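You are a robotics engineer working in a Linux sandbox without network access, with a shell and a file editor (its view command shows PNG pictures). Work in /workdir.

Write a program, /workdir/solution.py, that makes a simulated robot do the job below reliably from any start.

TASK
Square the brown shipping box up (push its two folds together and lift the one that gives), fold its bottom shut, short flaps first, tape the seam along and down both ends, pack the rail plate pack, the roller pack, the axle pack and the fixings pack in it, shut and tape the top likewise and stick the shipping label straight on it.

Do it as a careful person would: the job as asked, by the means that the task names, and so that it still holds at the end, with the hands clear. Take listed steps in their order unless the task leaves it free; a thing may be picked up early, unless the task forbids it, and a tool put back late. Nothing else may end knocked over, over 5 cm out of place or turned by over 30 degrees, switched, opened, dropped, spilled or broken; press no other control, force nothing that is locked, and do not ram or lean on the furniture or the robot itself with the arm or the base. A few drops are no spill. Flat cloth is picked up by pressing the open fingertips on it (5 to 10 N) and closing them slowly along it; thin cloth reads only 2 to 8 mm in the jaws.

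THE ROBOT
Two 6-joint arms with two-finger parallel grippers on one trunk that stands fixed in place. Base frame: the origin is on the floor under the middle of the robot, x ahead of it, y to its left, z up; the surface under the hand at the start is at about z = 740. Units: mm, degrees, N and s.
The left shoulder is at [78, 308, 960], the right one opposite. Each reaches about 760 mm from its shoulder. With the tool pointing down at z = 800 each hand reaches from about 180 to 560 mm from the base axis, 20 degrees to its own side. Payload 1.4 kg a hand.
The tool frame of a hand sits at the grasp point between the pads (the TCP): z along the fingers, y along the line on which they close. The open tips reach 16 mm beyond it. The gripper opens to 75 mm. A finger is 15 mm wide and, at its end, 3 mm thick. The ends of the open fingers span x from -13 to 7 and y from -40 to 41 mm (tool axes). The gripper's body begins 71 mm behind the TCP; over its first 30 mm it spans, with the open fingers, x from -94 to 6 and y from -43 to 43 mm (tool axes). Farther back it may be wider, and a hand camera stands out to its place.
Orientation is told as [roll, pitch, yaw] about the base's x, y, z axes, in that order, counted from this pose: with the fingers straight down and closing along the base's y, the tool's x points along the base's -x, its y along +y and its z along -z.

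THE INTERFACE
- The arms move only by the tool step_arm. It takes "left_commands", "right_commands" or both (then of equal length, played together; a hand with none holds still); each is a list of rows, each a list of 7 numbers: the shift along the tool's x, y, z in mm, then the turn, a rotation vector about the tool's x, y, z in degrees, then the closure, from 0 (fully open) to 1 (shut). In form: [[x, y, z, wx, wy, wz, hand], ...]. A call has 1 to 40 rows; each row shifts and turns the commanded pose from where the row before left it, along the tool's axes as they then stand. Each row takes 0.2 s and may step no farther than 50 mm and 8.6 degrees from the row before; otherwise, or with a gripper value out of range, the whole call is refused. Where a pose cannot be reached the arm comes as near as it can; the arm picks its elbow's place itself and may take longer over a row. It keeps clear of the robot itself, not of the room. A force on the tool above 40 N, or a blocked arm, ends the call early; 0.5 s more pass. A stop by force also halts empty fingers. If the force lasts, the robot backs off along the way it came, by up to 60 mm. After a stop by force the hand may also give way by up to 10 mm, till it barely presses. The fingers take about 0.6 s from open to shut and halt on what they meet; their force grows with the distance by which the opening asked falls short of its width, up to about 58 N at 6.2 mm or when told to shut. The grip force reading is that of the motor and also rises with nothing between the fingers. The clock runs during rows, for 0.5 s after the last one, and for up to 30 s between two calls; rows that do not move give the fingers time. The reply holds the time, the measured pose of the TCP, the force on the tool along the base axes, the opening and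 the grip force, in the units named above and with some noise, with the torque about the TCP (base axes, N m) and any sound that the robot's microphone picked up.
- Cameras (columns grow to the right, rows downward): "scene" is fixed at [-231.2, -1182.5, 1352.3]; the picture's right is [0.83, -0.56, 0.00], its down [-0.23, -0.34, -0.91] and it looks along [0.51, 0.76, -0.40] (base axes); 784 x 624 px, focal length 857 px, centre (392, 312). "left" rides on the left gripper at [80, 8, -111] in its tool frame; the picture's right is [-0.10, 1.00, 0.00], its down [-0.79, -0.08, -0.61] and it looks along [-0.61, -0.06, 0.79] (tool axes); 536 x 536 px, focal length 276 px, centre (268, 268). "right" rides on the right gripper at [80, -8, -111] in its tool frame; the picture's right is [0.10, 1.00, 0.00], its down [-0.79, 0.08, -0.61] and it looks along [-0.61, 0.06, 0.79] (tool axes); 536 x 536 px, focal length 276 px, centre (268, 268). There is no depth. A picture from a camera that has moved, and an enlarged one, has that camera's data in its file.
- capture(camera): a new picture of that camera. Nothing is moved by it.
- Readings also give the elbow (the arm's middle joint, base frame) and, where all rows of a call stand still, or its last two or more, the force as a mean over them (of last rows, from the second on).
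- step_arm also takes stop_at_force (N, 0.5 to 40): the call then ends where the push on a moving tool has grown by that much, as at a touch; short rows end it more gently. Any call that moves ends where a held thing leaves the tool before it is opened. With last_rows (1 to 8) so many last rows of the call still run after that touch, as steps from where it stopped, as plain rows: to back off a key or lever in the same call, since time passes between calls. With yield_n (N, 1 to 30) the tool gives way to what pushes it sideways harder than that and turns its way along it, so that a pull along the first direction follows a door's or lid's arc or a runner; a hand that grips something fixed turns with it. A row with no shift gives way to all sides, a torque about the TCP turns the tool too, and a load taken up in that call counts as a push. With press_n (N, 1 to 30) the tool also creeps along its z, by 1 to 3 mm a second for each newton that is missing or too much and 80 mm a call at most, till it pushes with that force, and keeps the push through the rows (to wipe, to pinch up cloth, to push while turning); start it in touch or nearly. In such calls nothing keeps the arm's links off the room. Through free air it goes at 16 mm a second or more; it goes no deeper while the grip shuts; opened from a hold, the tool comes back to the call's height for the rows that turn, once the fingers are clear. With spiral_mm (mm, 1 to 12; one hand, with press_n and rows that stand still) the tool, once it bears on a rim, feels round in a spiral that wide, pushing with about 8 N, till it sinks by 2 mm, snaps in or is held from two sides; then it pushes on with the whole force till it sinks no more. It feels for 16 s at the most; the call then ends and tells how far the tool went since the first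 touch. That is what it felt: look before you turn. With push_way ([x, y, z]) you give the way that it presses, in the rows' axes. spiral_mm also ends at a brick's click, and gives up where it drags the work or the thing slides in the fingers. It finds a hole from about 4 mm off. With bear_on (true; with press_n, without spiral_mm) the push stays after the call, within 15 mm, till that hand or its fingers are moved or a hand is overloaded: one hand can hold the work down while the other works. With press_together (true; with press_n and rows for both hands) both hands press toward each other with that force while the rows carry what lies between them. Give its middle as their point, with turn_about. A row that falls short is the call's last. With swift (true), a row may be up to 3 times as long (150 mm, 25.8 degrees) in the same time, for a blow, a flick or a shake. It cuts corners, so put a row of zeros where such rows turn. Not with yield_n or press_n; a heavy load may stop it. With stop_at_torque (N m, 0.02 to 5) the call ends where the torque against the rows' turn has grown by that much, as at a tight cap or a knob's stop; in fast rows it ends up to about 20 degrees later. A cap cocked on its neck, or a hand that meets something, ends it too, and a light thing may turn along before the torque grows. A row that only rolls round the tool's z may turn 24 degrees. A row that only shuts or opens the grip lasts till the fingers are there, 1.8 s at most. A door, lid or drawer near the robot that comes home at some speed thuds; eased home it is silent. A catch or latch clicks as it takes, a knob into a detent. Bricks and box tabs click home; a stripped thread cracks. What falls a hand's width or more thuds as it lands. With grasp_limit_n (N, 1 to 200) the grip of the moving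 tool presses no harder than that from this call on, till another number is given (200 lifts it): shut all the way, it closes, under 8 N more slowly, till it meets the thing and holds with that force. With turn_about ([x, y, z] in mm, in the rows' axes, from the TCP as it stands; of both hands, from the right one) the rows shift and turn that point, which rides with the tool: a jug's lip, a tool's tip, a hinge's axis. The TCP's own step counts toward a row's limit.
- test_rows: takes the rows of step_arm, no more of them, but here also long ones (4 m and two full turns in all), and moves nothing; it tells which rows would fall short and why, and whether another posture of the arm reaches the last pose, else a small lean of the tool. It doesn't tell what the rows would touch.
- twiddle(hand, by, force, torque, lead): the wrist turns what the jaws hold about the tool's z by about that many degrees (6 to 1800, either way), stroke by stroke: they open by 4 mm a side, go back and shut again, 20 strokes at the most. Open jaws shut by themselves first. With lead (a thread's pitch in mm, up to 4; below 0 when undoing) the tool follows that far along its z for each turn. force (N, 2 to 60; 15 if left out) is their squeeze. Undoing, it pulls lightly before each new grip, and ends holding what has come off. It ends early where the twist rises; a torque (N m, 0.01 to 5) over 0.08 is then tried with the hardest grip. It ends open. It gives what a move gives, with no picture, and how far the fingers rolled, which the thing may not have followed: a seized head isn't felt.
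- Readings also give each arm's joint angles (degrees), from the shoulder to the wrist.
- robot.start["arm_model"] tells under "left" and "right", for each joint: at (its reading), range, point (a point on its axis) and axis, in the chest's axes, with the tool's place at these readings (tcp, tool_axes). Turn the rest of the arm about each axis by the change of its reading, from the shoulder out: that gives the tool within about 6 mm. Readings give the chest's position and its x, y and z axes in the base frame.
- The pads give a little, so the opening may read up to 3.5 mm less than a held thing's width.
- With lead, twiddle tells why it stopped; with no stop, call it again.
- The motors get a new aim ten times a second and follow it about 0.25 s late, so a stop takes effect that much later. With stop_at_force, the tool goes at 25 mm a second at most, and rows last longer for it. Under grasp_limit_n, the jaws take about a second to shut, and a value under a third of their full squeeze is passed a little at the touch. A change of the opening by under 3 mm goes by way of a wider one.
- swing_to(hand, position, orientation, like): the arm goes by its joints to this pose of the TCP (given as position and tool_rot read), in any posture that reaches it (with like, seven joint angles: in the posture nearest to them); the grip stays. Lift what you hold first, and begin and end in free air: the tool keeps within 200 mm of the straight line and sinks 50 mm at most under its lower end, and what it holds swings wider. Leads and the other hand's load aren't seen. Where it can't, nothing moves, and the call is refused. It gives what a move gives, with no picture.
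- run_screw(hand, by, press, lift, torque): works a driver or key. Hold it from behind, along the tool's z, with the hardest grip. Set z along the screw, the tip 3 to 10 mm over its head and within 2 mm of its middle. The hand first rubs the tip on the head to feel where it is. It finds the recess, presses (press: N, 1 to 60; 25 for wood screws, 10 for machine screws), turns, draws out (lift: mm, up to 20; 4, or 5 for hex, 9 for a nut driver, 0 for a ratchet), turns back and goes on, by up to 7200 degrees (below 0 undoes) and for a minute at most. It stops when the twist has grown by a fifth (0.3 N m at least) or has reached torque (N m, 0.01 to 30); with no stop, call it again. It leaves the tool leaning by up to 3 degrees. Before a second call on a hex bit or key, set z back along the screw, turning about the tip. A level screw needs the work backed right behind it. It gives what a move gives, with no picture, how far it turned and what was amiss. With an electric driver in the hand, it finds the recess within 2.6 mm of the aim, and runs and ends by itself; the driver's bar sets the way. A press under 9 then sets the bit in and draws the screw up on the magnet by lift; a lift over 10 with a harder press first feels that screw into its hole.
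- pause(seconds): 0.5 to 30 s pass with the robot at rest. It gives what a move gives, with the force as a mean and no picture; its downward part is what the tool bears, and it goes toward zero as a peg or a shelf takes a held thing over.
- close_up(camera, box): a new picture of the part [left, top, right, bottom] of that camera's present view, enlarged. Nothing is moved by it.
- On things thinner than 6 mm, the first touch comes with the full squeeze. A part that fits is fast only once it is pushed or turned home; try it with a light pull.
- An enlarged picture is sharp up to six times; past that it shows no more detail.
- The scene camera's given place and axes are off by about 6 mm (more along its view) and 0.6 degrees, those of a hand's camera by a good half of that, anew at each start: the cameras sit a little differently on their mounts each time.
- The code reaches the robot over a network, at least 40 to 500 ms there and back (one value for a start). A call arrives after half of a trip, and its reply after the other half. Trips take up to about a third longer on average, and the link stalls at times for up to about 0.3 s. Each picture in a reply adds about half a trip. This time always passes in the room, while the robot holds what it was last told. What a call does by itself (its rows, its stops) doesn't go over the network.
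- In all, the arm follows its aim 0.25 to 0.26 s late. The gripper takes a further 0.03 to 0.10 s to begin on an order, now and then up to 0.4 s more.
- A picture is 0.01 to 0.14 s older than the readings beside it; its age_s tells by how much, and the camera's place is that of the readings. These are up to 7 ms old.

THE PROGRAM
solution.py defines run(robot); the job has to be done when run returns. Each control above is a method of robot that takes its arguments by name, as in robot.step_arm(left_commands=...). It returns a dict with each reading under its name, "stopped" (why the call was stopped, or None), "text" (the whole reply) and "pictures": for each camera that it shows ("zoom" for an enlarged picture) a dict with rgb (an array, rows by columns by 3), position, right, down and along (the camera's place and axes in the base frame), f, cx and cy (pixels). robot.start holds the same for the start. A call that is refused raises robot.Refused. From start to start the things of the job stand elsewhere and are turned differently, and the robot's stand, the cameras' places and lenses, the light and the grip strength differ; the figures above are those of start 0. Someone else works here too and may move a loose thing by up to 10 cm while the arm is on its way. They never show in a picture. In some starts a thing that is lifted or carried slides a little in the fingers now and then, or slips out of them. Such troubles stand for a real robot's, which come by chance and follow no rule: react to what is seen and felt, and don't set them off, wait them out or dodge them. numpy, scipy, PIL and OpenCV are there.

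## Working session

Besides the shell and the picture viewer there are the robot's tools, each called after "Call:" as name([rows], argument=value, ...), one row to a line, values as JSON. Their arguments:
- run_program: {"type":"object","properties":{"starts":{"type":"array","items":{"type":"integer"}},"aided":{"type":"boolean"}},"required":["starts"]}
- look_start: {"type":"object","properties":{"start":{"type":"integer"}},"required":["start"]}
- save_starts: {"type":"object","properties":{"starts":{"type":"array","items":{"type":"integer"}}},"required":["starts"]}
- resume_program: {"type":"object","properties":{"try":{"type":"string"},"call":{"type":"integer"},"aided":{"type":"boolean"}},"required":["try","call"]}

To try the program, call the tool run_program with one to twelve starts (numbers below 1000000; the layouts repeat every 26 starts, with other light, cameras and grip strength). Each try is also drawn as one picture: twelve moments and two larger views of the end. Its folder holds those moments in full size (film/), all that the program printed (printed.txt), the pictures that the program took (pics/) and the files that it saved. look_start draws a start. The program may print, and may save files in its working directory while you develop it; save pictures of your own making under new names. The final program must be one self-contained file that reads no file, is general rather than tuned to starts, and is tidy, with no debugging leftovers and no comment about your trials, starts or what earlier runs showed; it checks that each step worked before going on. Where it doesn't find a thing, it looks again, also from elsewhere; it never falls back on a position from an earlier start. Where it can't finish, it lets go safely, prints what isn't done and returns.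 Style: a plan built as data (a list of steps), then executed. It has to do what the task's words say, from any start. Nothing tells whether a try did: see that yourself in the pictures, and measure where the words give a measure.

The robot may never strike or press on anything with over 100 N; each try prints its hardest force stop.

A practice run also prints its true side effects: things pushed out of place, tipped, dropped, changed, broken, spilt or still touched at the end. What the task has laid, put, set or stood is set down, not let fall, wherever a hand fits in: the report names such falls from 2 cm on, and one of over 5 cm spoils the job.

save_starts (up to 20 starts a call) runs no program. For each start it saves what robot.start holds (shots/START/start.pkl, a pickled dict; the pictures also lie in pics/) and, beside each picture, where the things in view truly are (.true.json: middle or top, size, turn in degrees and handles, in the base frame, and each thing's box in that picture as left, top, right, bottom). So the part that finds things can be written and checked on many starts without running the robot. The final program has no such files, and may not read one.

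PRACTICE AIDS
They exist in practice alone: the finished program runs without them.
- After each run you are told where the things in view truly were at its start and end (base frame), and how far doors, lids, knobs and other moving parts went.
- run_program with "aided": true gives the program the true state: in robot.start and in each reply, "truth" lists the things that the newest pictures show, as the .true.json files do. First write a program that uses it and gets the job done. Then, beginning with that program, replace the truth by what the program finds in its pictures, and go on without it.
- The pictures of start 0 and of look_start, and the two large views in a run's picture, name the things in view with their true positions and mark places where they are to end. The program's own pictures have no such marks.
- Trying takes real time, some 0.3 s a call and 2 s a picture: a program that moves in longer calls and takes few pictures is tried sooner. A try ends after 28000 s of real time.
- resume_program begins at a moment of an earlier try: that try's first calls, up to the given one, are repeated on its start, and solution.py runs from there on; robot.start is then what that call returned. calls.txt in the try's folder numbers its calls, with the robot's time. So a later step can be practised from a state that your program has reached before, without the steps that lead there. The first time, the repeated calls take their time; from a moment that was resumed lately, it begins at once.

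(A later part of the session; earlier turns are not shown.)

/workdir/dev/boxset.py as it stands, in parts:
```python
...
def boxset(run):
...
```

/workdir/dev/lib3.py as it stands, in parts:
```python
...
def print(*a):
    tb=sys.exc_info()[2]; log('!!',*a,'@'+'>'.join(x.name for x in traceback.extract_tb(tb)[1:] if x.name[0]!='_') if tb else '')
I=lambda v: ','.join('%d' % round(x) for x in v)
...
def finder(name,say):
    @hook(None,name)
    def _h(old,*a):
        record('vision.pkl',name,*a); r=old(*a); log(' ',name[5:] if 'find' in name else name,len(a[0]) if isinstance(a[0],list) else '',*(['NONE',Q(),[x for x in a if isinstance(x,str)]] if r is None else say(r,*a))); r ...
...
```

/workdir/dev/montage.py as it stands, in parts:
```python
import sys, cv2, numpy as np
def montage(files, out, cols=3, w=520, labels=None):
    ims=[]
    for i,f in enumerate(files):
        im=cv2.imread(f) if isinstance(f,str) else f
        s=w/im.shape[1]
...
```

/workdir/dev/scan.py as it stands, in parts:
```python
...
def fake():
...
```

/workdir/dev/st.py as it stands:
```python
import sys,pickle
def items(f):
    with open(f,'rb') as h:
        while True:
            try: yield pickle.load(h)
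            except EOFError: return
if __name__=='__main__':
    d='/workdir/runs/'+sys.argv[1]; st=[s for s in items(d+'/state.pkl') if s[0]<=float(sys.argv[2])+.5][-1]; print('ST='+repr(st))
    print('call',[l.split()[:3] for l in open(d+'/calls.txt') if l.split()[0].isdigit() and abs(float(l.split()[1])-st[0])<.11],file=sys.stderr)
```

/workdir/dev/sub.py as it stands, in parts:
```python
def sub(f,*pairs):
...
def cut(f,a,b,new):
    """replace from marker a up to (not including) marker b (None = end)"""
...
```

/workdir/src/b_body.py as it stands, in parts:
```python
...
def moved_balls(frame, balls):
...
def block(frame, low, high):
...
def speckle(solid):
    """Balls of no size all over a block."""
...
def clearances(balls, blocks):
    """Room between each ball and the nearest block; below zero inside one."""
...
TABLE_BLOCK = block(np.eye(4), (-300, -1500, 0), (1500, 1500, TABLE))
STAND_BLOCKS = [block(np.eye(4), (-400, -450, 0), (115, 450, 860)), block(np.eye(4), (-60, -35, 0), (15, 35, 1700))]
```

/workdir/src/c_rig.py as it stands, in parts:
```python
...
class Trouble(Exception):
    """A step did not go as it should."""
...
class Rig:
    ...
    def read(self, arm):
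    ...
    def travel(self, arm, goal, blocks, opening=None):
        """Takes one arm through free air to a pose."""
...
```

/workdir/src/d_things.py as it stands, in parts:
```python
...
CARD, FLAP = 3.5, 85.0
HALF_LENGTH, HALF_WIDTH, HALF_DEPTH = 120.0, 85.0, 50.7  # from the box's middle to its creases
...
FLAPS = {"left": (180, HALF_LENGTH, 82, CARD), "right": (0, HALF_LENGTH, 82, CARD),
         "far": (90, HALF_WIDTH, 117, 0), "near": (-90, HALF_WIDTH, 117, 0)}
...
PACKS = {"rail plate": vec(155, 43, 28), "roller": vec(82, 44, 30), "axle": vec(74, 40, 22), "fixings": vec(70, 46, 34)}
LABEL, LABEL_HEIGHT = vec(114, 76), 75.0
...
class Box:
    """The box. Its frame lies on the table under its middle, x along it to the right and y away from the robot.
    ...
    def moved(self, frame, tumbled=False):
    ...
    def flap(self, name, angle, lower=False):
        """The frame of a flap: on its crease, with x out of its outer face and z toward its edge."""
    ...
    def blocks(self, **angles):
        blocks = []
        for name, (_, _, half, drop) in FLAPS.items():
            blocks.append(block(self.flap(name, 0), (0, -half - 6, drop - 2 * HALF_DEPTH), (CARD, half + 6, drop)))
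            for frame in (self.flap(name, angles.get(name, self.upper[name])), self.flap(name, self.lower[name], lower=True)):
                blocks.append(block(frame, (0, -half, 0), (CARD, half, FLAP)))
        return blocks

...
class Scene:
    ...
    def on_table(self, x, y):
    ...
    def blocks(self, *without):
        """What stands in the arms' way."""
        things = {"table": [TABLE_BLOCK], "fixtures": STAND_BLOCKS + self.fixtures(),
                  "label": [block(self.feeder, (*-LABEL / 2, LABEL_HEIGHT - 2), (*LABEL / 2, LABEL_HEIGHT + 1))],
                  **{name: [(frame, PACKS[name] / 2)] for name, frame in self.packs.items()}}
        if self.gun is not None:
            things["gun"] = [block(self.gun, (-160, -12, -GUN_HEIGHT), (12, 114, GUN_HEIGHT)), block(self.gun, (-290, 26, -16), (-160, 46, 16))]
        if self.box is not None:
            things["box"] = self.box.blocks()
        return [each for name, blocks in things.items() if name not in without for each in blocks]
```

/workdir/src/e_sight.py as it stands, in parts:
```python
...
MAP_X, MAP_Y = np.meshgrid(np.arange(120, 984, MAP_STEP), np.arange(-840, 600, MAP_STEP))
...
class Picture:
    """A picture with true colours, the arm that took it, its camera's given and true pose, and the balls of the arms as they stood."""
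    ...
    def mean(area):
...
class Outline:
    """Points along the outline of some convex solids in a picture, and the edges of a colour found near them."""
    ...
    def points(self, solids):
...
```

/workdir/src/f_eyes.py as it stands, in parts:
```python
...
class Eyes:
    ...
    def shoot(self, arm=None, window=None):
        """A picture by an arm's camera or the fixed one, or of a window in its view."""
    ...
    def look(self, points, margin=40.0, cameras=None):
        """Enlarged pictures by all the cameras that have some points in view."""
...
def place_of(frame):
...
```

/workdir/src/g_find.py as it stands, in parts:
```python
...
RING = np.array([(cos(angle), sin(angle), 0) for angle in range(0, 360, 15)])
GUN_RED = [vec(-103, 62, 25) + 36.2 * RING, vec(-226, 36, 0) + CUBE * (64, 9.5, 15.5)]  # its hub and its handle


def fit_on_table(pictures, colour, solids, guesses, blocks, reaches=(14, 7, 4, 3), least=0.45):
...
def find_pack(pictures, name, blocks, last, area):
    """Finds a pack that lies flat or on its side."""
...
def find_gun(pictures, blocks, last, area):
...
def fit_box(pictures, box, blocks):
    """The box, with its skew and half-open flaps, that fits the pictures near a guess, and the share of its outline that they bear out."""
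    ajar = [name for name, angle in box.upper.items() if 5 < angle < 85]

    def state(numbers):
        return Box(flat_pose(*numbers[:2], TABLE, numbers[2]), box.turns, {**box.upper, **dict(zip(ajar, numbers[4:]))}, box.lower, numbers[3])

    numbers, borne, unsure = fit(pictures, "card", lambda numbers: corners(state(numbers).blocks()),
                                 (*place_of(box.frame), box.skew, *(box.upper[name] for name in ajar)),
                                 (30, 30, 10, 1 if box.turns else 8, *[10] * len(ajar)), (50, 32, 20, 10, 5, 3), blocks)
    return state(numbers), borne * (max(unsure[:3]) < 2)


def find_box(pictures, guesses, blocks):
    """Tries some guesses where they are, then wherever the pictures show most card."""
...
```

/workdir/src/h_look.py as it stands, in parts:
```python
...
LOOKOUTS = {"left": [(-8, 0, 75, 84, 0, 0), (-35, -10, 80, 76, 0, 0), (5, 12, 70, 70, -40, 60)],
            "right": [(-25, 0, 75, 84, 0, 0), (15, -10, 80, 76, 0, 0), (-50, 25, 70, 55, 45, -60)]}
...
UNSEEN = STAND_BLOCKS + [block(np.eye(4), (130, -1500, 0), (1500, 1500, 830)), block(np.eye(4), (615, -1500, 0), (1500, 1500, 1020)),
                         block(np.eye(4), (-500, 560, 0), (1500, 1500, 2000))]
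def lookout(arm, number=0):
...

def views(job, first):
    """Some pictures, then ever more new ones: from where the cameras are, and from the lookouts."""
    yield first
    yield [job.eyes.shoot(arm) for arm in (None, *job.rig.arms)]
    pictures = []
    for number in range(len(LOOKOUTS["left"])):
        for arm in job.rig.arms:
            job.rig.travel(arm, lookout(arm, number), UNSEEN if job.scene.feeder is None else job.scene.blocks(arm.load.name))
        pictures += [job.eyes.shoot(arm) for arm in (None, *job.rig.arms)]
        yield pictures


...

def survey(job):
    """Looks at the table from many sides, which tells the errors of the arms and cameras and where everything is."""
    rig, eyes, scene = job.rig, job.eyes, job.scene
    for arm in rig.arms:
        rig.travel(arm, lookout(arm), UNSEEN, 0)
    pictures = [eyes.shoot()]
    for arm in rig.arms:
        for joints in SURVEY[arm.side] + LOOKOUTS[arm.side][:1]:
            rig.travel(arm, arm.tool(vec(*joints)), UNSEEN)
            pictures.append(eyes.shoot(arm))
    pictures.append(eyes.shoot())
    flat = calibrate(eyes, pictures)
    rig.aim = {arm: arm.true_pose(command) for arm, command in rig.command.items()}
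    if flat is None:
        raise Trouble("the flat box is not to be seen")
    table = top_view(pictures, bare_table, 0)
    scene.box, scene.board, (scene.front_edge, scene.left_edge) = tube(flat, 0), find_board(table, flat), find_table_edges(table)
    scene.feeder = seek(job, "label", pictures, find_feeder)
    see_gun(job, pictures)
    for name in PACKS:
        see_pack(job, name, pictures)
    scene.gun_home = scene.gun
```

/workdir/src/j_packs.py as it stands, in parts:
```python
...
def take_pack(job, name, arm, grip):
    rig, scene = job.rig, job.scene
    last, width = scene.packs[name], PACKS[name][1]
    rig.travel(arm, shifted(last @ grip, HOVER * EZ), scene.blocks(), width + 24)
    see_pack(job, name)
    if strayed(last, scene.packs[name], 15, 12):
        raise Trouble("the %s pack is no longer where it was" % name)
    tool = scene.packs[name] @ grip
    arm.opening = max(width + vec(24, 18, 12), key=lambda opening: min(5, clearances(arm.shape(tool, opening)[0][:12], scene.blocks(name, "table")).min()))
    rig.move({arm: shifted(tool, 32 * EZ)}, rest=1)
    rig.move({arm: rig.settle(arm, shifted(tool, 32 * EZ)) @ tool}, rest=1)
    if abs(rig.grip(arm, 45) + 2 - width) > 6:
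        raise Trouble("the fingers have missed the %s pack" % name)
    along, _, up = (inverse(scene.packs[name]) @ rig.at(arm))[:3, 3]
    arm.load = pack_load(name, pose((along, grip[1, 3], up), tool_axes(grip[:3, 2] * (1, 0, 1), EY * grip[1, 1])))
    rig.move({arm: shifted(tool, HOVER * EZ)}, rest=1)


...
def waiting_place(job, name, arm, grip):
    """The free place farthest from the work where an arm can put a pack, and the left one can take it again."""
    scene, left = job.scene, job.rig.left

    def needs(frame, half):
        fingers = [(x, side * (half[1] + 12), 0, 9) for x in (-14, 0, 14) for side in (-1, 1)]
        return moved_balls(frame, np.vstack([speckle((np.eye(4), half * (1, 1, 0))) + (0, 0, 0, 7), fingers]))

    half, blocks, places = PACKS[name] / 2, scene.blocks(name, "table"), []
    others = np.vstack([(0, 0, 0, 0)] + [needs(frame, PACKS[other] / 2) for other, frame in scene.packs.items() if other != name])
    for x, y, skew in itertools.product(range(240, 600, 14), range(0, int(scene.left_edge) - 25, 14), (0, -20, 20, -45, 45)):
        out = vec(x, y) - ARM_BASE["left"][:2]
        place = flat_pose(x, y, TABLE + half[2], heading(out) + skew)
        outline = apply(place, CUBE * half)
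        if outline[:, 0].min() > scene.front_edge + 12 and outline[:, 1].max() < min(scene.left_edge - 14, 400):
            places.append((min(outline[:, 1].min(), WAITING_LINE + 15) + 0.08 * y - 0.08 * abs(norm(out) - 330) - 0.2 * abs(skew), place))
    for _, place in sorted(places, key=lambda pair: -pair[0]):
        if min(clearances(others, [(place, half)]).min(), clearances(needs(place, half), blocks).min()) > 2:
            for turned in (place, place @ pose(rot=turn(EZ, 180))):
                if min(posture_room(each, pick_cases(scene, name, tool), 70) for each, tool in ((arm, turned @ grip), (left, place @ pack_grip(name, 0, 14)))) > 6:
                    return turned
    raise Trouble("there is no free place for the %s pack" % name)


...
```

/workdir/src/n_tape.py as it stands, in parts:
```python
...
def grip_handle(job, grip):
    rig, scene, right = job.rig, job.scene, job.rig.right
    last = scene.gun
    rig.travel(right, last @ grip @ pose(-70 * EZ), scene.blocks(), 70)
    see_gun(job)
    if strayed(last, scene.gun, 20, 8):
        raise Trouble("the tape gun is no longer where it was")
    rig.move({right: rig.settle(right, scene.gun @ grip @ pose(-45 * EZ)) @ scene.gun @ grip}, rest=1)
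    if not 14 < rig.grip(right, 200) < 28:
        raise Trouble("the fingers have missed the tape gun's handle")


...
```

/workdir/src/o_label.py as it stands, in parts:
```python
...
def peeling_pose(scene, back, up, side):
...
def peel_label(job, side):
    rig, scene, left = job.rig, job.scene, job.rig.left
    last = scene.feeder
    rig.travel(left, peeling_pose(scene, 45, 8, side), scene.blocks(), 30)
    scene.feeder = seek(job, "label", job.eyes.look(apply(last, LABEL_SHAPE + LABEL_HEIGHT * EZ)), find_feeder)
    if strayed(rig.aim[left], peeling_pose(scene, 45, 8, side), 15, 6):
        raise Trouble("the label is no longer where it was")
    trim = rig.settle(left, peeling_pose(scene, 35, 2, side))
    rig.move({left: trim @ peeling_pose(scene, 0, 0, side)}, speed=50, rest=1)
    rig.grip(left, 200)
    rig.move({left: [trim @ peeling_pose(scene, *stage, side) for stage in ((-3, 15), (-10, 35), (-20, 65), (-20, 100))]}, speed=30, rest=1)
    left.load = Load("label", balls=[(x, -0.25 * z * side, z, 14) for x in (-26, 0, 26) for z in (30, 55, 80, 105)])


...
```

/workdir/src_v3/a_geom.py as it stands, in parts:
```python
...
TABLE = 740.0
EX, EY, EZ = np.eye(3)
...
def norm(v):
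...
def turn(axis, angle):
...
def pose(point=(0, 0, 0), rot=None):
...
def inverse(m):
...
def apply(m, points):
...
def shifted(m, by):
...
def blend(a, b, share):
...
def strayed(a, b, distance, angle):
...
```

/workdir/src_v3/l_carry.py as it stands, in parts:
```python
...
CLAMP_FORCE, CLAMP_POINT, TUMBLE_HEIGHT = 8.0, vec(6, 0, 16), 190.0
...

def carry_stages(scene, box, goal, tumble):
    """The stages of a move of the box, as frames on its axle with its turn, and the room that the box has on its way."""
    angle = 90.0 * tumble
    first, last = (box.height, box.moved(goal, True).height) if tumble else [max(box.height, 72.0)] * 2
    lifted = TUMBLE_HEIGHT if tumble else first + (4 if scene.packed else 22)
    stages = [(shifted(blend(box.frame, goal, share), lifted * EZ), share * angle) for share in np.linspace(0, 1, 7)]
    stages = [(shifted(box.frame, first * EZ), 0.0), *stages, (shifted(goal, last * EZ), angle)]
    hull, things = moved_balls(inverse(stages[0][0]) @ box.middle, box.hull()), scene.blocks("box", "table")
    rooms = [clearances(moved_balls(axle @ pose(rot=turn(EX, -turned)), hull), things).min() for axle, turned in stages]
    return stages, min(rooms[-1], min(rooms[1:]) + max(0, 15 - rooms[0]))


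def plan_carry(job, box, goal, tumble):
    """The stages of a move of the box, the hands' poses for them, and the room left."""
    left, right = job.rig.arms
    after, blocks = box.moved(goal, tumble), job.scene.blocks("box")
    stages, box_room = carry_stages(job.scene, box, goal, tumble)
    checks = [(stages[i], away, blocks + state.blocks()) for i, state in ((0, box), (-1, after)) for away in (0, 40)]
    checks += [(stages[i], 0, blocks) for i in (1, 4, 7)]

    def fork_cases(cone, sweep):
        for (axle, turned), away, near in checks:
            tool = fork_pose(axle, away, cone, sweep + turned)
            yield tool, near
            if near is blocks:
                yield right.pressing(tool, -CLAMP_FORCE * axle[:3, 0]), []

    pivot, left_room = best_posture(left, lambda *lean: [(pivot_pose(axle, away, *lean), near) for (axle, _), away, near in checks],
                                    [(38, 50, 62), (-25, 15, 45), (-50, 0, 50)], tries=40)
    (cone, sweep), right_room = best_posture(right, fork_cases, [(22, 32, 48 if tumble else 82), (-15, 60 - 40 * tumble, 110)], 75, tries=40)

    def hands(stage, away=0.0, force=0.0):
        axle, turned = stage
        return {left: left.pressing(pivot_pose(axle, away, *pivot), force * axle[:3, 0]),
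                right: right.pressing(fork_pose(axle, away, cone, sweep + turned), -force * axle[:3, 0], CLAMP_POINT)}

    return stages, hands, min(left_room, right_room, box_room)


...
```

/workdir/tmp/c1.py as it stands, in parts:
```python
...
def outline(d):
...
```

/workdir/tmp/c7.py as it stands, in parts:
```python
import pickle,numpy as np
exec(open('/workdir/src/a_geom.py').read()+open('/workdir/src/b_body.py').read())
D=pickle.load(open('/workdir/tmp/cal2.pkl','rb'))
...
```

```bash
cd /workdir && cat dev/dry.py dev/v.py dev/scan.py dev/boxset.py; ls runs | tail -15; du -sh runs; df -h . | tail -1
```

```text
# kinematic dry run of the whole plan with perfect sight: python3 dev/dry.py LAYOUT...
exec(open('/workdir/dev/scan.py').read())
import traceback,os
_p=Arm.pressing; NOTES=[]
def pressing(a,tool,*x,**k):
    T=_p(a,tool,*x,**k); v=a.shape(T)[1]
    if v<0: NOTES.append(('press-'+a.side[0],round(v),sys._getframe(1).f_code.co_name))
    return tool
Arm.pressing=pressing; Arm.against_load=lambda a,t,g:t
_b=best_posture
def best_posture(*a,**k):
    Arm.pressing=_p
    try: return _b(*a,**k)
    finally: Arm.pressing=pressing
def choose(arm,*a,**k):
    p,r=best_posture(arm,*a,**k)
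    if r<6: NOTES.append(('choose-'+arm.side[0],round(r),sys._getframe(1).f_code.co_name))
    return p
class Mock:
    class Refused(Exception): pass
    def __init__(s):
        s.r=dict(text='',stopped=None,time=0.); s.A={k:Arm(k) for k in SIDES}; s.T={k:s.A[k].read_pose(lookout(s.A[k])) for k in SIDES}; s.job=None
        for k in SIDES: s.r.update({k+'_width':0,k+'_finger_force':0,k+'_wrist_force':[0,0,0]})
    def step_arm(s,left_commands=None,right_commands=None,**kw):
        g=s.job.rig; f=sys._getframe(2); tag=f.f_code.co_name+':%d'%f.f_lineno*0
        if f.f_code.co_name in('travel','settle','jaws','grip','roll'): f=f.f_back
        tag=f.f_code.co_name
        for i in range(len(left_commands or right_commands)):
            s.r['time']+=.2
            for k,rows in (('left',left_commands),('right',right_commands)):
                if rows: r=rows[i]; s.T[k]=s.T[k]@small_pose(r[:6]); s.r[k+'_width']=75*(1-r[6])
            if i%2: continue
            sh={A.side:A.shape(A.true_pose(s.T[A.side])) for A in g.arms}
            bl=s.job.scene.blocks(*[A.load.name for A in g.arms],'label','box' if tag in('carry_box','square_box','bend','push_long_flap','squeeze') else '')
            for k,v in (('reach-l',sh['left'][1]),('reach-r',sh['right'][1]),('arms',between(sh['left'][0][:ARM_COUNT],sh['right'][0])),*[('hit-'+k[0],clearances(sh[k][0][FINGER_COUNT:ARM_COUNT],bl).min()) for k in SIDES],
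                        *[('load-'+k[0],clearances(sh[k][0],s.job.scene.fixtures()).min()) for k in SIDES]):
                if v<0: NOTES.append((k,round(v),tag))
        s.r['time']+=.7
        return s.pause(0)
    def pause(s,seconds):
        s.r['time']+=seconds
        for k in SIDES:
            s.r[k+'_position']=list(s.T[k][:3,3]); s.r[k+'_tool_rot']=list(Rotation.from_matrix(s.T[k][:3,:3]@TOOL_DOWN).as_euler('xyz',degrees=True))
        return dict(s.r)
see_pack=see_gun=check_pack_in_hand=check_gun_in_hand=check_label=lambda *a:None
see_box=lambda job,*a:job.scene.box
seek=lambda job,*a:job.scene.feeder
taped=fit_on_table=lambda *a,**k:True
views=lambda *a:[0]
label_in_fingers=lambda job,side: job.rig.at(job.rig.left)@inverse(pinch_pose(PINCH*EX,0,side))@pose(114*EX)
_g=Rig.grip
def grip(g,arm,f):
    _g(g,arm,f); l=sys._getframe(1).f_locals; arm.opening=l.get('width',22 if 'side' not in l else 2)-2; return arm.opening
Rig.grip=grip
_r=Stroke.roll
def roll(s,*st,**k):
    p=_r(s,*st,**k)
    return p-(10*(p[2]>s.scene.box.top+8 and p[0]>130),0,5*(p[0]<-145))
Stroke.roll=roll
def dry_job(n):
    m=Mock(); job=m.job=NS(rig=Rig(m),scene=layout(n).scene,eyes=NS(shoot=lambda *a:0,look=lambda *a:0)); return job
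def dry_step(job,text,f,*a):
    NOTES.clear(); t=time.time(); t0=job.rig.reply['time']; err=''
    try: f(job,*a)
    except Trouble as e: err='TROUBLE %s @%s'%(e,[x.name for x in traceback.extract_tb(e.__traceback__)][-3:])
    w={}
    for k,v,tag in NOTES: w[k+'@'+tag]=min(v,w.get(k+'@'+tag,99))
    return w,err,job.rig.reply['time']-t0,time.time()-t
if __name__=='__main__' and 'dry' in sys.argv[0]:
  for n in map(int,sys.argv[1:]):
    job=dry_job(n); T=time.time(); places=[]
    for text,*step in PLAN[1:]:
        w,err,st,ct=dry_step(job,text,*step); b=tuple(int(v) for v in place_of(job.scene.box.frame).round())
        if b not in places[-1:]: places.append(b)
        if w or err or os.environ.get('V'): print(' ',n,text[:24],w,err,*(['%d+%ds'%(st,ct)] if os.environ.get('V') else []))
        if err: break
    print(n,'sim %d cpu %d'%(job.rig.reply['time'],time.time()-T),*places,flush=True)
# offline replay of the finders: exec(open('dev/v.py').read()); for t,name,args in vcalls('057_start28','find_gun'): ...
exec(open('/workdir/dev/off.py').read())
import json,os,pickle
from st import items
RUN=[None]
def load_picture(d):
    fs=sorted((f for f in glob.glob('/workdir/runs/%s/pics/*.png'%RUN[0]) if '/000_' not in f),key=lambda f:int(os.path.basename(f).split('_')[0])); f=fs[d['index']]
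    data=json.load(open(f[:-3]+'json')); data['rgb']=cv2.imread(f)[...,::-1].copy()
    arm=None
    if d['side']!='scene': arm=Arm(d['side']); arm.set_errors(d['errors'])
    p=Picture(data,d['cast'],arm,d['balls']); p.camera=d['camera']; p.file=f; return p
def unplain(o):
    if isinstance(o,tuple):
        if o[0]=='np': return np.array(o[1]) if o[1]!=[] else np.zeros((0,4))
        if o[0]=='Picture': return load_picture(unplain(o[1]))
        x=object.__new__(globals()[o[0]]); x.__dict__.update(unplain(o[1])); return x
    if isinstance(o,dict): return {k:unplain(v) for k,v in o.items()}
    return [unplain(v) for v in o] if isinstance(o,list) else o
def vcalls(run,name=None,t0=0,t1=1e9):
    RUN[0]=run
    for it in items('/workdir/runs/%s/vision.pkl'%run):
        if (name is None or it[1]==name) and t0-.5<=it[0]<=t1+.5: RUN[0]=run; yield it[0],it[1],unplain(list(it[2:]))
def state(run,t):
    st=[s for s in items('/workdir/runs/%s/state.pkl'%run) if s[0]<=t+.5][-1]
    arms,scene,casts,errors,gauge=unplain(list(st[1:]))
    for k,v in Scene().__dict__.items(): scene.__dict__.setdefault(k,v)
    g=object.__new__(Rig); g.left,g.right=g.arms=Arm('left'),Arm('right'); g.command,g.aim,g.squeeze={},{},{}
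    for A,(c,a,s,o,l,e) in zip(g.arms,arms): g.command[A],g.aim[A],g.squeeze[A],A.opening,A.load=c,a,s,o,l; A.set_errors(e)
    g.at=lambda A:g.aim[A]
    return NS(rig=g,scene=scene,time=st[0])
def show(ims,cols=3,w=520,labels=None,out='tmp/m1.png'): montage(ims,'/workdir/'+out,cols,w,labels)
I=lambda v: ','.join('%d' % round(x) for x in v)
import sys,glob,time; sys.path.insert(0,'/workdir/dev')
exec(''.join(open(f).read() for f in sorted(glob.glob('/workdir/src/*.py'))))
from truth import *
np.set_printoptions(precision=1,suppress=True,linewidth=170)
from types import SimpleNamespace as NS
def fake():
    l,r=Arm('left'),Arm('right'); return NS(rig=NS(arms=(l,r),left=l,right=r),scene=Scene())
def layout(n):
    j=fake(); t=truth(n); s=j.scene; s.left_edge=392
    if 'brown shipping box' in t: b=t['brown shipping box']; s.flat=flat_pose(*b['centre'][:2],740,b['yaw'])
    else: b=t['brown shipping box inside']; s.flat=flat_pose(*b['top'][:2],740,b['yaw'])@pose((0,45,0))
    b=t['shipping label']; s.feeder=flat_pose(*b['centre'][:2],740,b['yaw']+90)
    s.packs={k:flat_pose(*t[k+' pack']['centre'],t[k+' pack']['yaw']) for k in PACKS}
    lo=min([apply(s.flat,[(u,-136,0) for u in(-120,290)])[:,0].min()]+[apply(F,CUBE*PACKS[k]/2)[:,0].min() for k,F in s.packs.items()]); s.front_edge=lo-10
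    s.board=flat_pose(apply(s.flat,[(u,136,0) for u in(-120,290)])[:,0].max()+40,apply(s.flat,(85,0,0))[1]+60,740,-3)
    s.gun=flat_pose(*(apply(s.flat,(290,0,0))[:2]+(190,-170)),769,5)
    s.box=tube(s.flat,0); s.gun_home=s.gun; s.board[0,3]=max(s.board[0,3],*[F[0,3]+75 for F in s.packs.values() if F[1,3]<-30],0)
    s.board[1,3]=min(s.board[1,3],s.feeder[1,3]-290) if s.feeder[0,3]+90>s.board[0,3] else s.board[1,3]
    return j
exec(open('/workdir/dev/v.py').read())
import re
def boxset(run):
    L=[l for l in open('/workdir/runs/%s/log.txt'%run) if re.match(r'\d+ +box ',l)]; G=None
    for (t,_,(pics,guesses,blocks,*_)),l in zip(vcalls(run,'find_box'),L):
        m=re.search(r'T(\d) (\S+) s(\S+) \S+ err (\S+)',l)
        if not m: continue
        true=vec(*map(int,m.group(2).split(',')))-vec(*map(int,m.group(4).split(',')))
        g=[g for g in guesses if g.turns==int(m.group(1))][0]
        if g.skew>30: continue
        for d in (g.upper,g.lower):
            for k in d: d[k]=min((0.,53.,90.),key=lambda a:abs(a-d[k]))
        g.skew=2.3 if g.turns<2 else -2.3
        yield t,pics,g,blocks,true,m.group(4)
056_start15
056_start16
056_start23
056_start4
057_start28
057_start39
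057_start42
057_start48
058_start29
058_start31
058_start32
058_start33
058_start34
058_start35
059_start32
1.6G	runs
/dev/vda        252G  3.3G   78G   5% /
```

```bash
cd /workdir && cp -r src src_v4 && grep -n "==\|!!" runs/058_start34/log.txt | cut -c1-150 | head -12; for r in 34 33 31; do grep -m6 "squeeze\|square_bo" runs/058_start$r/moves.txt | cut -c1-150; done
```

```text
1:1 == survey (1)
10:76 == clear_work_place (153)
20:202 == square_box (309)
22:224 !! Trouble: the fold has not risen with the fingers @square_box>raise_to
23:224 == let_go (334)
24:234 == look_again (343)
31:234 == square_box (353)
35:311 == turn_box 1 (444)
40:356 !! Trouble: the box has not arrived @turn_box>carry_box
41:356 == let_go (503)
42:364 == look_again (508)
49:364 == turn_box 1 (518)
202 == square_box (309)
218 square_bo L -128,1,6 F-2,-3,1 R 302,-1,1 F3,1,1 | t0/0/?/?
221 squeeze L -121,-2,3 F-15,-1,6 R 283,-2,22 F11,1,0 | 416,-322,758,-84
224 squeeze L -124,-2,2 F-4,1,4 R 263,15,127 F11,3,2 | b0/0/0/0 424,-310,810,-81
224 !! Trouble: the fold has not risen with the fingers @square_box>raise_to
234 == square_box (353)
189 == square_box (274)
201 square_bo L -127,0,8 F-4,-1,2 R 301,0,1 F1,0,1 | t0/0/?/0 394,-303,747,-70
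204 squeeze L -125,3,6 F-14,1,7 R 283,0,22 F13,0,0 | t0/0/0/? 393,-299,758,-70
207 squeeze L -128,1,4 F-5,1,6 R 260,15,132 F8,1,2 | b0/0/0/0 t0/0/?/0 395,-284,812,-67
210 squeeze L -129,1,4 F-3,1,4 R 102,14,159 F1,1,1 | W97 367,-206,830,-65
214 squeeze L -129,1,3 F-5,1,5 R 120,10,158 F1,0,2 | W96 b0/0/?/1 t0/0/0/0 362,-210,830,-67
187 == square_box (296)
199 square_bo L -126,3,7 F-1,-2,0 R 301,0,0 F0,1,-1 | t0/0/?/?
202 squeeze L -123,0,3 F-17,-1,6 R 280,-5,21 F13,1,0 | b0/0/0/0 422,-299,758,-91
204 squeeze L -127,1,2 F-5,0,6 R 261,13,126 F10,2,2 | 431,-287,810,-89
207 squeeze L -128,1,2 F-4,0,5 R 101,10,155 F2,2,0 | W97 430,-204,830,-88
210 squeeze L -128,1,2 F-2,1,3 R 118,11,157 F1,0,3 | W96 b0/0/?/1 t0/0/?/0 424,-206,830,-90
```

```bash
cd /workdir && cut -c1-140 runs/058_start33/log.txt | sed -n 25,130p
```

```text
265   box 2 T0 355,-209,-72 s2 4,1,-1,3 err 1,-2,0 q0.91/1.2 W89 b1/0/-1/? t0/0/0/1
276   box 2 T0 363,-30,-96 s-2 1,2,0,3 err 3,1,0 q0.85/1.4 W89 b1/0/?/? t0/0/0/1
282   box 3 T0 362,-34,-96 s-1 0,4,0,5 err 2,-3,-1 q0.92/1.1 W89 b1/0/?/? t0/0/0/1
297   box 3 T1 360,-23,-93 s0 2,2,1,0 err -1,-2,-3 q0.31/1.9 W87 b1/0/-1/1 t0/0/?/?
297 == fold_short_flaps (412)
309   box 3 T1 366,-17,-90 s0 2,1,-1,-1 err 4,4,0 q0.19/18.8 W87 b1/0/-1/1 t0/0/?/?
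333   box 3 T1 367,-14,-90 s0 91,90,-1,-1 err 4,4,0 q0.14/17.0 W87 b98/99/-1/0 t0/0/?/?
333 == set_box_askew (453)
346   box 2 T1 365,-20,-91 s1 91,90,-1,1 err 3,-2,-1 q0.89/0.6 W87 b98/99/-1/? t0/0/1/?
358   box 2 T1 399,-148,-54 s1 91,90,4,-1 err 3,2,0 q0.87/0.3 W87 b93/93/?/0 t0/0/?/0
358 == fold_long_flaps (483)
371   box 2 T1 399,-148,-55 s1 91,90,-2,-10 err 2,2,-1 q0.82/0.7 W87 b93/93/-1/0 t0/?/?/0
424   box 2 T1 413,-140,-54 s0 91,90,54,54 err 3,2,-1 q0.83/0.4 W87 b92/93/53/53 t?/?/2/0
424 == tape_seam (569)
430   gun 3 558,-595,33 err 0,-1,0 q0.74/1.7
455   in_hand  gun 2,0,1 0,1,0
455   box 2 T1 409,-141,-52 s2 91,90,96,95 err -1,0,2 q0.16/1.7 W87 b92/93/90/90 t0/?/1/?
528   gun 3 560,-586,35 err 1,0,1 q0.74/1.6
528   box 2 T1 411,-142,-54 s1 91,90,99,93 err 1,-2,0 q0.80/0.4 W87 b92/92/90/90 t0/?/1/?
528   taped 0 False
528   taped 3 False
541   taped 3 False
546   taped 6 True
546 == turn_box 3 (766)
556   box 2 T1 413,-139,-55 s1 91,90,99,89 err 3,1,-1 q0.89/0.4 W87 b92/92/90/90 t0/0/?/?
568   box 2 T1 374,-21,-91 s1 91,87,101,89 err 3,-2,-1 q0.95/0.6 W87 b92/92/90/90 t0/0/?/?
574   box 3 T1 374,-20,-90 s0 91,85,99,89 err 3,0,-1 q0.86/0.5 W87 b92/92/90/90 t0/0/?/0
589   box 3 T2 366,-25,-92 s-1 0,4,0,5 err 2,-6,0 q0.33/0.6 W87 b91/91/90/90 t0/0/1/0
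598   box 2 T2 365,-29,-92 s-1 0,7,-1,5 err 2,-10,0 q0.78/1.1 W87 b91/91/90/90 t0/0/1/0
613   box 2 T3 371,-22,-94 s-1 -6,4,0,1 err 3,-4,0 q0.25/2.0 W87 b89/89/90/90 t0/0/1/0
613 == put_in_box rail plate (862)
613   choose left 4 7,10,10,-8,8
618   pack 2 rail 395,336,6 err 2,1,0 q0.87/0.5
632   in_hand  rail 0,0,-1 0,1,0
632   box 2 T3 373,-14,-94 s-1 -4,3,2,-2 err 5,3,0 q0.85/2.0 W87 b89/89/90/90 t0/0/1/0
647 == put_in_box roller (903)
647   choose left 3 9,14,1,-2,2
652   pack 2 roll 431,208,-3 err 3,1,0 q1.00/1.1
667   in_hand  roll -1,0,0 0,1,0
667   box 2 T3 373,-11,-94 s-1 4,3,3,-2 err 5,6,0 q0.83/2.2 W87 b89/89/90/90 t0/0/1/0
681 == put_in_box axle (949)
688   pack 2 axle 521,347,6 err 4,1,1 q1.00/1.3
703   in_hand  axle -1,0,1 0,0,0
703   box 2 T3 376,-9,-94 s-1 6,3,2,-2 err 5,9,0 q0.76/2.4 W87 b89/89/90/90 t0/0/1/0
716 == put_in_box fixings (990)
721   pack 2 fixi 351,252,-9 err 2,0,0 q0.34/2.3
735   in_hand  fixi -1,0,0 0,0,0
735   box 2 NONE q0.05/11.8 []
735   box 3 T3 375,-13,-94 s-1 4,2,2,-2 err 5,4,-1 q0.88/2.4 W87 b89/89/90/90 t0/0/1/0
750 == fold_short_flaps (1033)
760   box 3 T3 374,-13,-95 s-1 4,-1,1,0 err 4,4,-1 q0.01/18.6 W87 b89/89/?/? t0/0/1/0
784   box 3 T3 374,-14,-94 s-2 90,90,0,0 err 4,3,-1 q0.29/19.7 W87 b89/89/?/? t65/83/0/0
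784 !! Trouble: a short flap has not gone down far enough @fold_short_flaps
784 == let_go (1089)
795 == look_again (1099)
795   box 3 T3 374,-17,-94 s-2 90,90,0,1 err 3,1,-1 q0.81/0.8 W87 b89/?/?/? t65/83/0/0
795   gun 3 558,-589,34 err -2,-1,0 q0.92/1.4
795 == fold_short_flaps (1103)
806   box 3 T3 375,-11,-94 s-3 90,90,2,0 err 4,6,-1 q0.18/4.9 W87 b89/89/90/90 t65/83/0/0
830   box 3 T3 374,-14,-94 s-2 90,90,0,0 err 4,3,-1 q0.02/19.9 W87 b89/89/90/90 t65/83/0/0
830 !! Trouble: a short flap has not gone down far enough @fold_short_flaps
830 == let_go (1160)
841 == look_again (1170)
841   box 3 T3 374,-17,-94 s-2 90,90,0,1 err 3,1,-1 q0.83/0.8 W87 b89/?/?/? t65/83/0/0
841   gun 3 558,-589,34 err -2,-1,0 q0.91/1.4
841 == fold_short_flaps (1174)
853   box 3 NONE q0.25/5.1 []
853   box 3 T3 374,-13,-94 s-2 90,90,2,1 err 4,5,-1 q0.08/13.2 W87 b89/89/90/90 t65/83/0/0
878   box 3 T3 375,-14,-94 s-2 90,90,0,0 err 4,3,-1 q0.12/16.9 W87 b89/89/90/90 t65/83/0/0
878 !! Trouble: a short flap has not gone down far enough @fold_short_flaps
878 == let_go (1238)
889 == look_again (1249)
889   box 3 T3 374,-17,-94 s-2 90,90,0,1 err 3,0,-1 q0.80/0.7 W87 b89/?/?/? t65/83/0/0
889   gun 3 558,-589,34 err -2,-1,0 q0.92/1.4
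889 == fold_short_flaps (1253)
900   box 3 NONE q0.27/5.0 []
900   box 3 T3 374,-12,-94 s-2 90,90,2,0 err 4,5,-1 q0.13/6.5 W87 b89/89/90/90 t65/83/0/0
926   box 3 T3 374,-14,-94 s-2 90,90,0,0 err 4,3,-1 q0.12/17.6 W87 b89/89/90/90 t65/84/0/0
926 !! Trouble: a short flap has not gone down far enough @fold_short_flaps
926 == let_go (1314)
937 == look_again (1323)
937   box 3 T3 374,-17,-94 s-2 90,89,0,1 err 4,1,-1 q0.83/0.7 W87 b89/?/?/? t65/84/0/0
937   gun 3 558,-589,34 err -2,-1,0 q0.93/1.4
937 !! Not done: fold the top's short flaps; turn the box for shutting its top; fold the top's long flaps; tape the top; stick the label on;
```

```bash
cd /workdir && ls runs/058_start33 runs/058_start33/pics | head -22; cat runs/058_start33/pics/150_*.json; echo; cat dev/off.py dev/st.py; grep -n "capture" runs/058_start33/calls.txt | sed -n 20,40p
```

```text
runs/058_start33:
calls.txt
film
film.png
log.txt
moves.txt
pics
printed.txt
solution.py
state.pkl
vision.pkl

runs/058_start33/pics:
000_left.json
000_left.png
000_right.json
000_right.png
000_scene.json
000_scene.png
005_scene.json
005_scene.png
007_left.json

exec(open('/workdir/dev/scan.py').read())
from montage import montage
def load_survey(path):
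    D,TR,st=pickle.load(open(path,'rb'))
    robot=NS(start=st,pause=lambda **k:D[0]['before']); g=Rig(robot); eyes=Eyes(g); views=[]
    for d in D:
        g.reply={**d['before'],**d['reply']}; A={'left':g.left,'right':g.right}.get(d['cam'])
        views.append(eyes.picture(d['data'],A))
    return g,eyes,views,TR,D
def draw(p,colour,solids,reach=4,blocks=(),lone=True):
    im=np.clip(p.rgb[...,::-1],0,255).astype(np.uint8).copy()
    o=Outline(p,colour,solids,reach,blocks,lone)
    for s in solids:
        uv,d=p.project(s)
        if d.min()>20: cv2.polylines(im,[cv2.convexHull(np.int32(uv*16))],True,(255,255,0),1,cv2.LINE_AA,4)
    for e in o.edges[:len(o.scale)]: cv2.circle(im,(int(round(e[0])),int(round(e[1]))),1,(0,0,255),-1)
    return im

def ready(n):
    g,eyes,views,TR,D=load_survey(f'runs/056_start{n}/survey.pkl')
    try:
        E,eyes.errors,F,eyes.casts=pickle.load(open(f'tmp/cal{n}.pkl','rb'))
        for a,e in zip(g.arms,E): a.set_errors(e)
        for p in views: eyes.locate(p); p.balance(eyes.casts[camera_name(p.arm)])
    except Exception:
        F=calibrate(eyes,views); pickle.dump(([a.errors for a in g.arms],eyes.errors,F,eyes.casts),open(f'tmp/cal{n}.pkl','wb'))
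    return g,eyes,views,TR,F
import sys,pickle
def items(f):
    with open(f,'rb') as h:
        while True:
            try: yield pickle.load(h)
            except EOFError: return
if __name__=='__main__':
    d='/workdir/runs/'+sys.argv[1]; st=[s for s in items(d+'/state.pkl') if s[0]<=float(sys.argv[2])+.5][-1]; print('ST='+repr(st))
    print('call',[l.split()[:3] for l in open(d+'/calls.txt') if l.split()[0].isdigit() and abs(float(l.split()[1])-st[0])<.11],file=sys.stderr)
111:111 265.4 s capture
117:117 277.0 s capture
121:121 282.7 s capture
122:122 283.1 s capture
128:128 297.3 s capture
129:129 297.7 s capture
140:140 333.7 s capture
145:145 346.9 s capture
151:151 358.2 s capture
155:155 371.9 s capture
181:181 425.2 s capture
185:185 431.2 s capture
195:195 455.1 s capture
197:197 456.0 s capture
232:232 529.1 s capture
235:235 531.6 s capture
236:236 532.0 s capture
237:237 532.5 s capture
240:240 540.9 s capture
241:241 541.3 s capture
242:242 541.7 s capturecat: 'runs/058_start33/pics/150_*.json': No such file or directory
```

```bash
cd /workdir && cat > tmp/b1.py <<'E'
exec(open('/workdir/dev/boxset.py').read())
import sys
_sees=Picture.sees
mode=sys.argv[1]
if 'low' in mode:
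    _k=Outline.seek
    def seek_(s,colour,reach,lone): _k(s,colour,reach,lone)
    def sees(p,points,blocks=()): return _sees(p,points,blocks)&(points[:,2]>TABLE+8)
    Picture.sees=sees
if 'trim' in mode:
    def blocks(self, **angles):
        blocks = []
        for name, (_, _, half, drop) in FLAPS.items():
            blocks.append(block(self.flap(name, 0), (0, -half - 3, drop - 2 * HALF_DEPTH), (CARD, half + 3, drop)))
            for frame in (self.flap(name, angles.get(name, self.upper[name])), self.flap(name, self.lower[name], lower=True)):
                blocks.append(block(frame, (0, -half, 0), (CARD, half, FLAP)))
        return blocks
    Box.blocks=blocks
for run in sys.argv[2:]:
    out=[];E=[]
    for t,pics,g,blocks_,true,old in boxset(run):
        if t>800: break
        b,borne=fit_box(pics,g,blocks_); e=place_of(b.frame)-true
        E.append([*e,borne,g.turns]); out.append('%d:T%d %s'%(t,g.turns,I(e)))
    E=np.array(E)
    print(mode,run,' | '.join(o for o in out if 'T3' in o or 'T2' in o)); print('  mean',E.mean(0)[:4].round(2).tolist(),'sd',E.std(0)[:4].round(2).tolist(),'minborne %.2f'%E[:,3].min())
E
(python3 tmp/b1.py base 058_start33; python3 tmp/b1.py trim 058_start33) & (python3 tmp/b1.py low 058_start33; python3 tmp/b1.py lowtrim 058_start33); wait
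```

```text
low 058_start33 588:T2 2,-1,0 | 597:T2 3,0,0 | 613:T3 3,4,0 | 632:T3 2,-1,0 | 666:T3 1,-1,0 | 702:T3 1,0,0 | 735:T3 2,-4,-2 | 760:T3 4,5,-1 | 784:T3 4,3,-1 | 795:T3 3,1,-1
  mean [2.33, 0.2, -0.48, 0.6] sd [1.4, 2.72, 0.82, 0.34] minborne 0.00
base 058_start33 588:T2 2,-1,0 | 597:T2 3,-7,1 | 613:T3 2,-9,0 | 632:T3 2,1,0 | 666:T3 1,-1,-1 | 702:T3 2,0,-1 | 735:T3 4,2,-1 | 760:T3 5,6,0 | 784:T3 5,3,-1 | 795:T3 3,1,-1
  mean [2.7, 0.08, -0.45, 0.76] sd [1.37, 3.09, 0.82, 0.17] minborne 0.00
lowtrim 058_start33 588:T2 2,-1,0 | 597:T2 3,2,0 | 613:T3 3,3,0 | 632:T3 2,-1,0 | 666:T3 1,-1,0 | 702:T3 1,0,0 | 735:T3 2,-2,-1 | 760:T3 2,0,1 | 784:T3 3,1,-1 | 795:T3 4,2,-1
  mean [2.17, -0.69, -0.42, 0.61] sd [1.39, 3.24, 0.81, 0.35] minborne 0.00
trim 058_start33 588:T2 2,-2,0 | 597:T2 4,-5,1 | 613:T3 2,-12,0 | 632:T3 2,1,0 | 666:T3 1,-1,-1 | 702:T3 2,0,0 | 735:T3 3,3,-1 | 760:T3 4,0,0 | 784:T3 4,1,-1 | 795:T3 4,1,-1
  mean [2.8, -0.51, -0.47, 0.73] sd [1.15, 2.85, 0.68, 0.23] minborne 0.00
```

```bash
cd /workdir && cat > tmp/e1.py <<'E'
import sys; sys.path.insert(0,'dev')
from sub import *
sub('src/b_body.py',("STAND_BLOCKS = [block(np.eye(4), (-400, -450, 0), (115, 450, 860)), block(np.eye(4), (-60, -35, 0), (15, 35, 1700))]",
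 "STAND_BLOCKS = [block(np.eye(4), (-400, -450, 800), (160, 450, 862)), block(np.eye(4), (-400, -450, 0), (115, 450, 800)),\n                block(np.eye(4), (-60, -35, 0), (15, 35, 1700))]"))
sub('src/d_things.py',("(0, -half - 6, drop - 2 * HALF_DEPTH), (CARD, half + 6, drop)","(0, -half - 3, drop - 2 * HALF_DEPTH), (CARD, half + 3, drop)"),
 ("block(self.feeder, (*-LABEL / 2, LABEL_HEIGHT - 2),","block(self.feeder, (*-LABEL / 2, 0),"))
sub('src/g_find.py',("(50, 32, 20, 10, 5, 3), blocks)\n    return state(numbers), borne * (max(unsure[:3]) < 2)","(50, 32, 20, 10, 5, 3), [*blocks, SHADOWS])\n    return state(numbers), borne * (max(unsure[:3]) < 4)"),
 ("  # its hub and its handle\n","  # its hub and its handle\nSHADOWS = block(np.eye(4), (0, -1500, TABLE - 8), (1500, 1500, TABLE + 8))  # so near the table the box's outline is not to be trusted\n"))
cut('src/h_look.py','def views(','def survey(','''def views(job, first, roam=True):
    """Some pictures, then ever more new ones: from where the cameras are and, if the hands may roam, from the lookouts."""
    yield first
    yield [job.eyes.shoot(arm) for arm in (None, *job.rig.arms)]
    pictures = []
    for number in range(len(LOOKOUTS["left"]) * roam):
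        for arm in job.rig.arms:
            job.rig.travel(arm, lookout(arm, number), UNSEEN if job.scene.feeder is None else job.scene.blocks(arm.load.name))
        pictures += [job.eyes.shoot(arm) for arm in (None, *job.rig.arms)]
        yield pictures


def seek(job, name, first, finder, roam=True):
    for pictures in views(job, first, roam):
        found = finder(pictures)
        if found is not None:
            return found
    raise Trouble("the %s is not to be seen" % name)


def close_look(job, blocks):
    return job.eyes.look(np.vstack([speckle(each) for each in blocks])[:, :3])


def see_pack(job, name, pictures=None, roam=True):
    scene = job.scene
    last = scene.packs.get(name, np.eye(4))
    found = seek(job, name + " pack", pictures or close_look(job, [(last, PACKS[name] / 2)]),
                 lambda pictures: find_pack(pictures, name, scene.blocks(name, "table", "label"), last, scene.on_table(MAP_X, MAP_Y)), roam)
    scene.packs[name] = pose(found[:3, 3], turn(EZ, 180 * (found[:3, 0] @ last[:3, 0] < 0)) @ found[:3, :3])
    return scene.packs[name]


def see_gun(job, pictures=None, roam=True):
    scene = job.scene
    scene.gun = seek(job, "tape gun", pictures or job.eyes.look(apply(scene.gun, np.vstack(GUN_RED))),
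                     lambda pictures: find_gun(pictures, scene.blocks("gun", "table"), scene.gun, scene.on_table(MAP_X, MAP_Y)), roam)
    return scene.gun


def see_box(job, pictures=None, roam=True):
    scene = job.scene
    scene.box = seek(job, "box", pictures or close_look(job, scene.box.blocks()),
                     lambda pictures: find_box(pictures, (scene.box, *scene.doubts), scene.blocks("box", "table")), roam)
    scene.doubts = []
    return scene.box


def expect_box(job):
    """Makes sure that the box still is as it was."""
    last, box = job.scene.box, see_box(job, roam=False)
    if strayed(last.frame, box.frame, 12, 5):
        raise Trouble("the box is no longer where it was")
    box.frame = blend(box.frame, last.frame, 0.3)
    return box


''')
sub('src/j_packs.py',("    see_pack(job, name)\n    if strayed(last, scene.packs[name], 15, 12):","    if strayed(last, see_pack(job, name, roam=False), 15, 12):"),
 ("        if outline[:, 0].min() > scene.front_edge + 12 and","        if norm(out) > 265 and outline[:, 0].min() > scene.front_edge + 12 and"))
sub('src/n_tape.py',("    see_gun(job)\n    if strayed(last, scene.gun, 20, 8):","    if strayed(last, see_gun(job, roam=False), 20, 8):"))
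sub('src/o_label.py',("LABEL_HEIGHT * EZ)), find_feeder)\n    if strayed(rig.aim[left], peeling_pose(scene, 45, 8, side), 15, 6):","LABEL_HEIGHT * EZ)), find_feeder, roam=False)\n    if strayed(last, scene.feeder, 15, 6):"))
# carrying
cut('src/l_carry.py','def carry_stages(','def plan_carry(','''def carry_stages(scene, box, goal, tumble):
    """The stages of a move of the box, as frames on its axle with its turn, and the room that the box has on its way."""
    toward_top = 26 * EY * (box.turns > 1)  # the hands have more room so, when the box stands on its bottom
    first, last = (state.frame @ pose(state.height * EZ + turn(EX, -90 * state.turns) @ toward_top) for state in (box, box.moved(goal, tumble)))
    lifted = TABLE + TUMBLE_HEIGHT - norm(toward_top) if tumble else first[2, 3] + (4 if scene.packed else 22)
    high = [shifted(axle, (lifted - axle[2, 3]) * EZ) for axle in (first, last)]
    stages = [(first, 0.0), *((blend(*high, share), 90 * share * tumble) for share in np.linspace(0, 1, 7)), (last, 90.0 * tumble)]
    hull, things = moved_balls(inverse(first) @ box.middle, box.hull()), scene.blocks("box", "table")
    rooms = [clearances(moved_balls(axle @ pose(rot=turn(EX, -turned)), hull), things).min() for axle, turned in stages]
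    return stages, min(rooms[-1], min(rooms[1:]) + max(0, 15 - rooms[0]))


''')
sub('src/l_carry.py',("[(22, 32, 48 if tumble else 82), (-15, 60 - 40 * tumble, 110)], 75, tries=40)","[(22, 32, 42 if tumble else 82), sweeps], 75, tries=40)"),
 ("    (cone, sweep), right_room =","    sweeps = (65, 80, 110) if box.turns == 3 else (-15, 60 - 40 * tumble, 110)\n    (cone, sweep), right_room ="))
E
python3 tmp/e1.py && cat >> dev/scan.py <<'E'
_layout=layout
def layout(n):
    import pickle
    from st import items
    def unplain(o):
        if isinstance(o,tuple):
            if o[0]=='np': return np.array(o[1]) if o[1]!=[] else np.zeros((0,4))
            x=object.__new__(globals()[o[0]]); x.__dict__.update(unplain(o[1])); return x
        if isinstance(o,dict): return {k:unplain(v) for k,v in o.items()}
        return [unplain(v) for v in o] if isinstance(o,list) else o
    for f in sorted(glob.glob('/workdir/runs/*/state.pkl'))[::-1]:
        if int(f.split('start')[1].split('/')[0])%26==n and int(f.split('/')[3][:3])>=57:
            for st in items(f):
                s=unplain(st[2])
                if s.gun_home is not None:
                    if st[0]>140: break
                    j=fake(); j.scene.__dict__.update(s.__dict__); return j
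    print('(made-up scene)'); return _layout(n)
E
cat > tmp/t1.py <<'E'
exec(open('/workdir/dev/scan.py').read())
for n in (2,3,5,6,7,8,9,13,16,22):
    s=layout(n).scene; P=lambda f:tuple(int(v) for v in place_of(f).round())
    print(n,'edges',s.front_edge,s.left_edge,'flat',P(s.box.base),'feeder',P(s.feeder),'board',P(s.board),'gun',P(s.gun))
E
python3 tmp/t1.py
```

```text
2 edges 268.0 500.0 flat (430, -146, -74) feeder (657, 167, 21) board (692, -168, 12) gun (645, -629, -10)
3 edges 216.0 496.0 flat (355, -178, -63) feeder (517, 54, 20) board (656, -236, 0) gun (629, -610, 6)
5 edges 212.0 396.0 flat (423, -219, -90) feeder (553, 93, -3) board (596, -240, 6) gun (625, -698, 1)
6 edges 312.0 396.0 flat (492, -217, -90) feeder (669, 17, 0) board (800, -284, 0) gun (663, -669, 10)
7 edges 212.0 396.0 flat (364, -224, -70) feeder (569, 94, 0) board (620, -352, 0) gun (558, -595, 33)
8 edges 216.0 400.0 flat (408, -241, -83) feeder (566, 6, -8) board (624, -340, 9) gun (587, -755, -14)
9 edges 260.0 400.0 flat (436, -202, -99) feeder (619, -18, 32) board (756, -240, 0) gun (639, -650, -8)
13 edges 312.0 548.0 flat (477, -97, -105) feeder (682, 112, -3) board (732, -184, -3) gun (750, -569, -7)
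16 edges 312.0 400.0 flat (417, -219, -76) feeder (666, -27, -34) board (800, -316, 3) gun (729, -648, 24)
22 edges 260.0 396.0 flat (441, -215, -90) feeder (619, 19, 0) board (748, -280, 0) gun (610, -663, 11)
```

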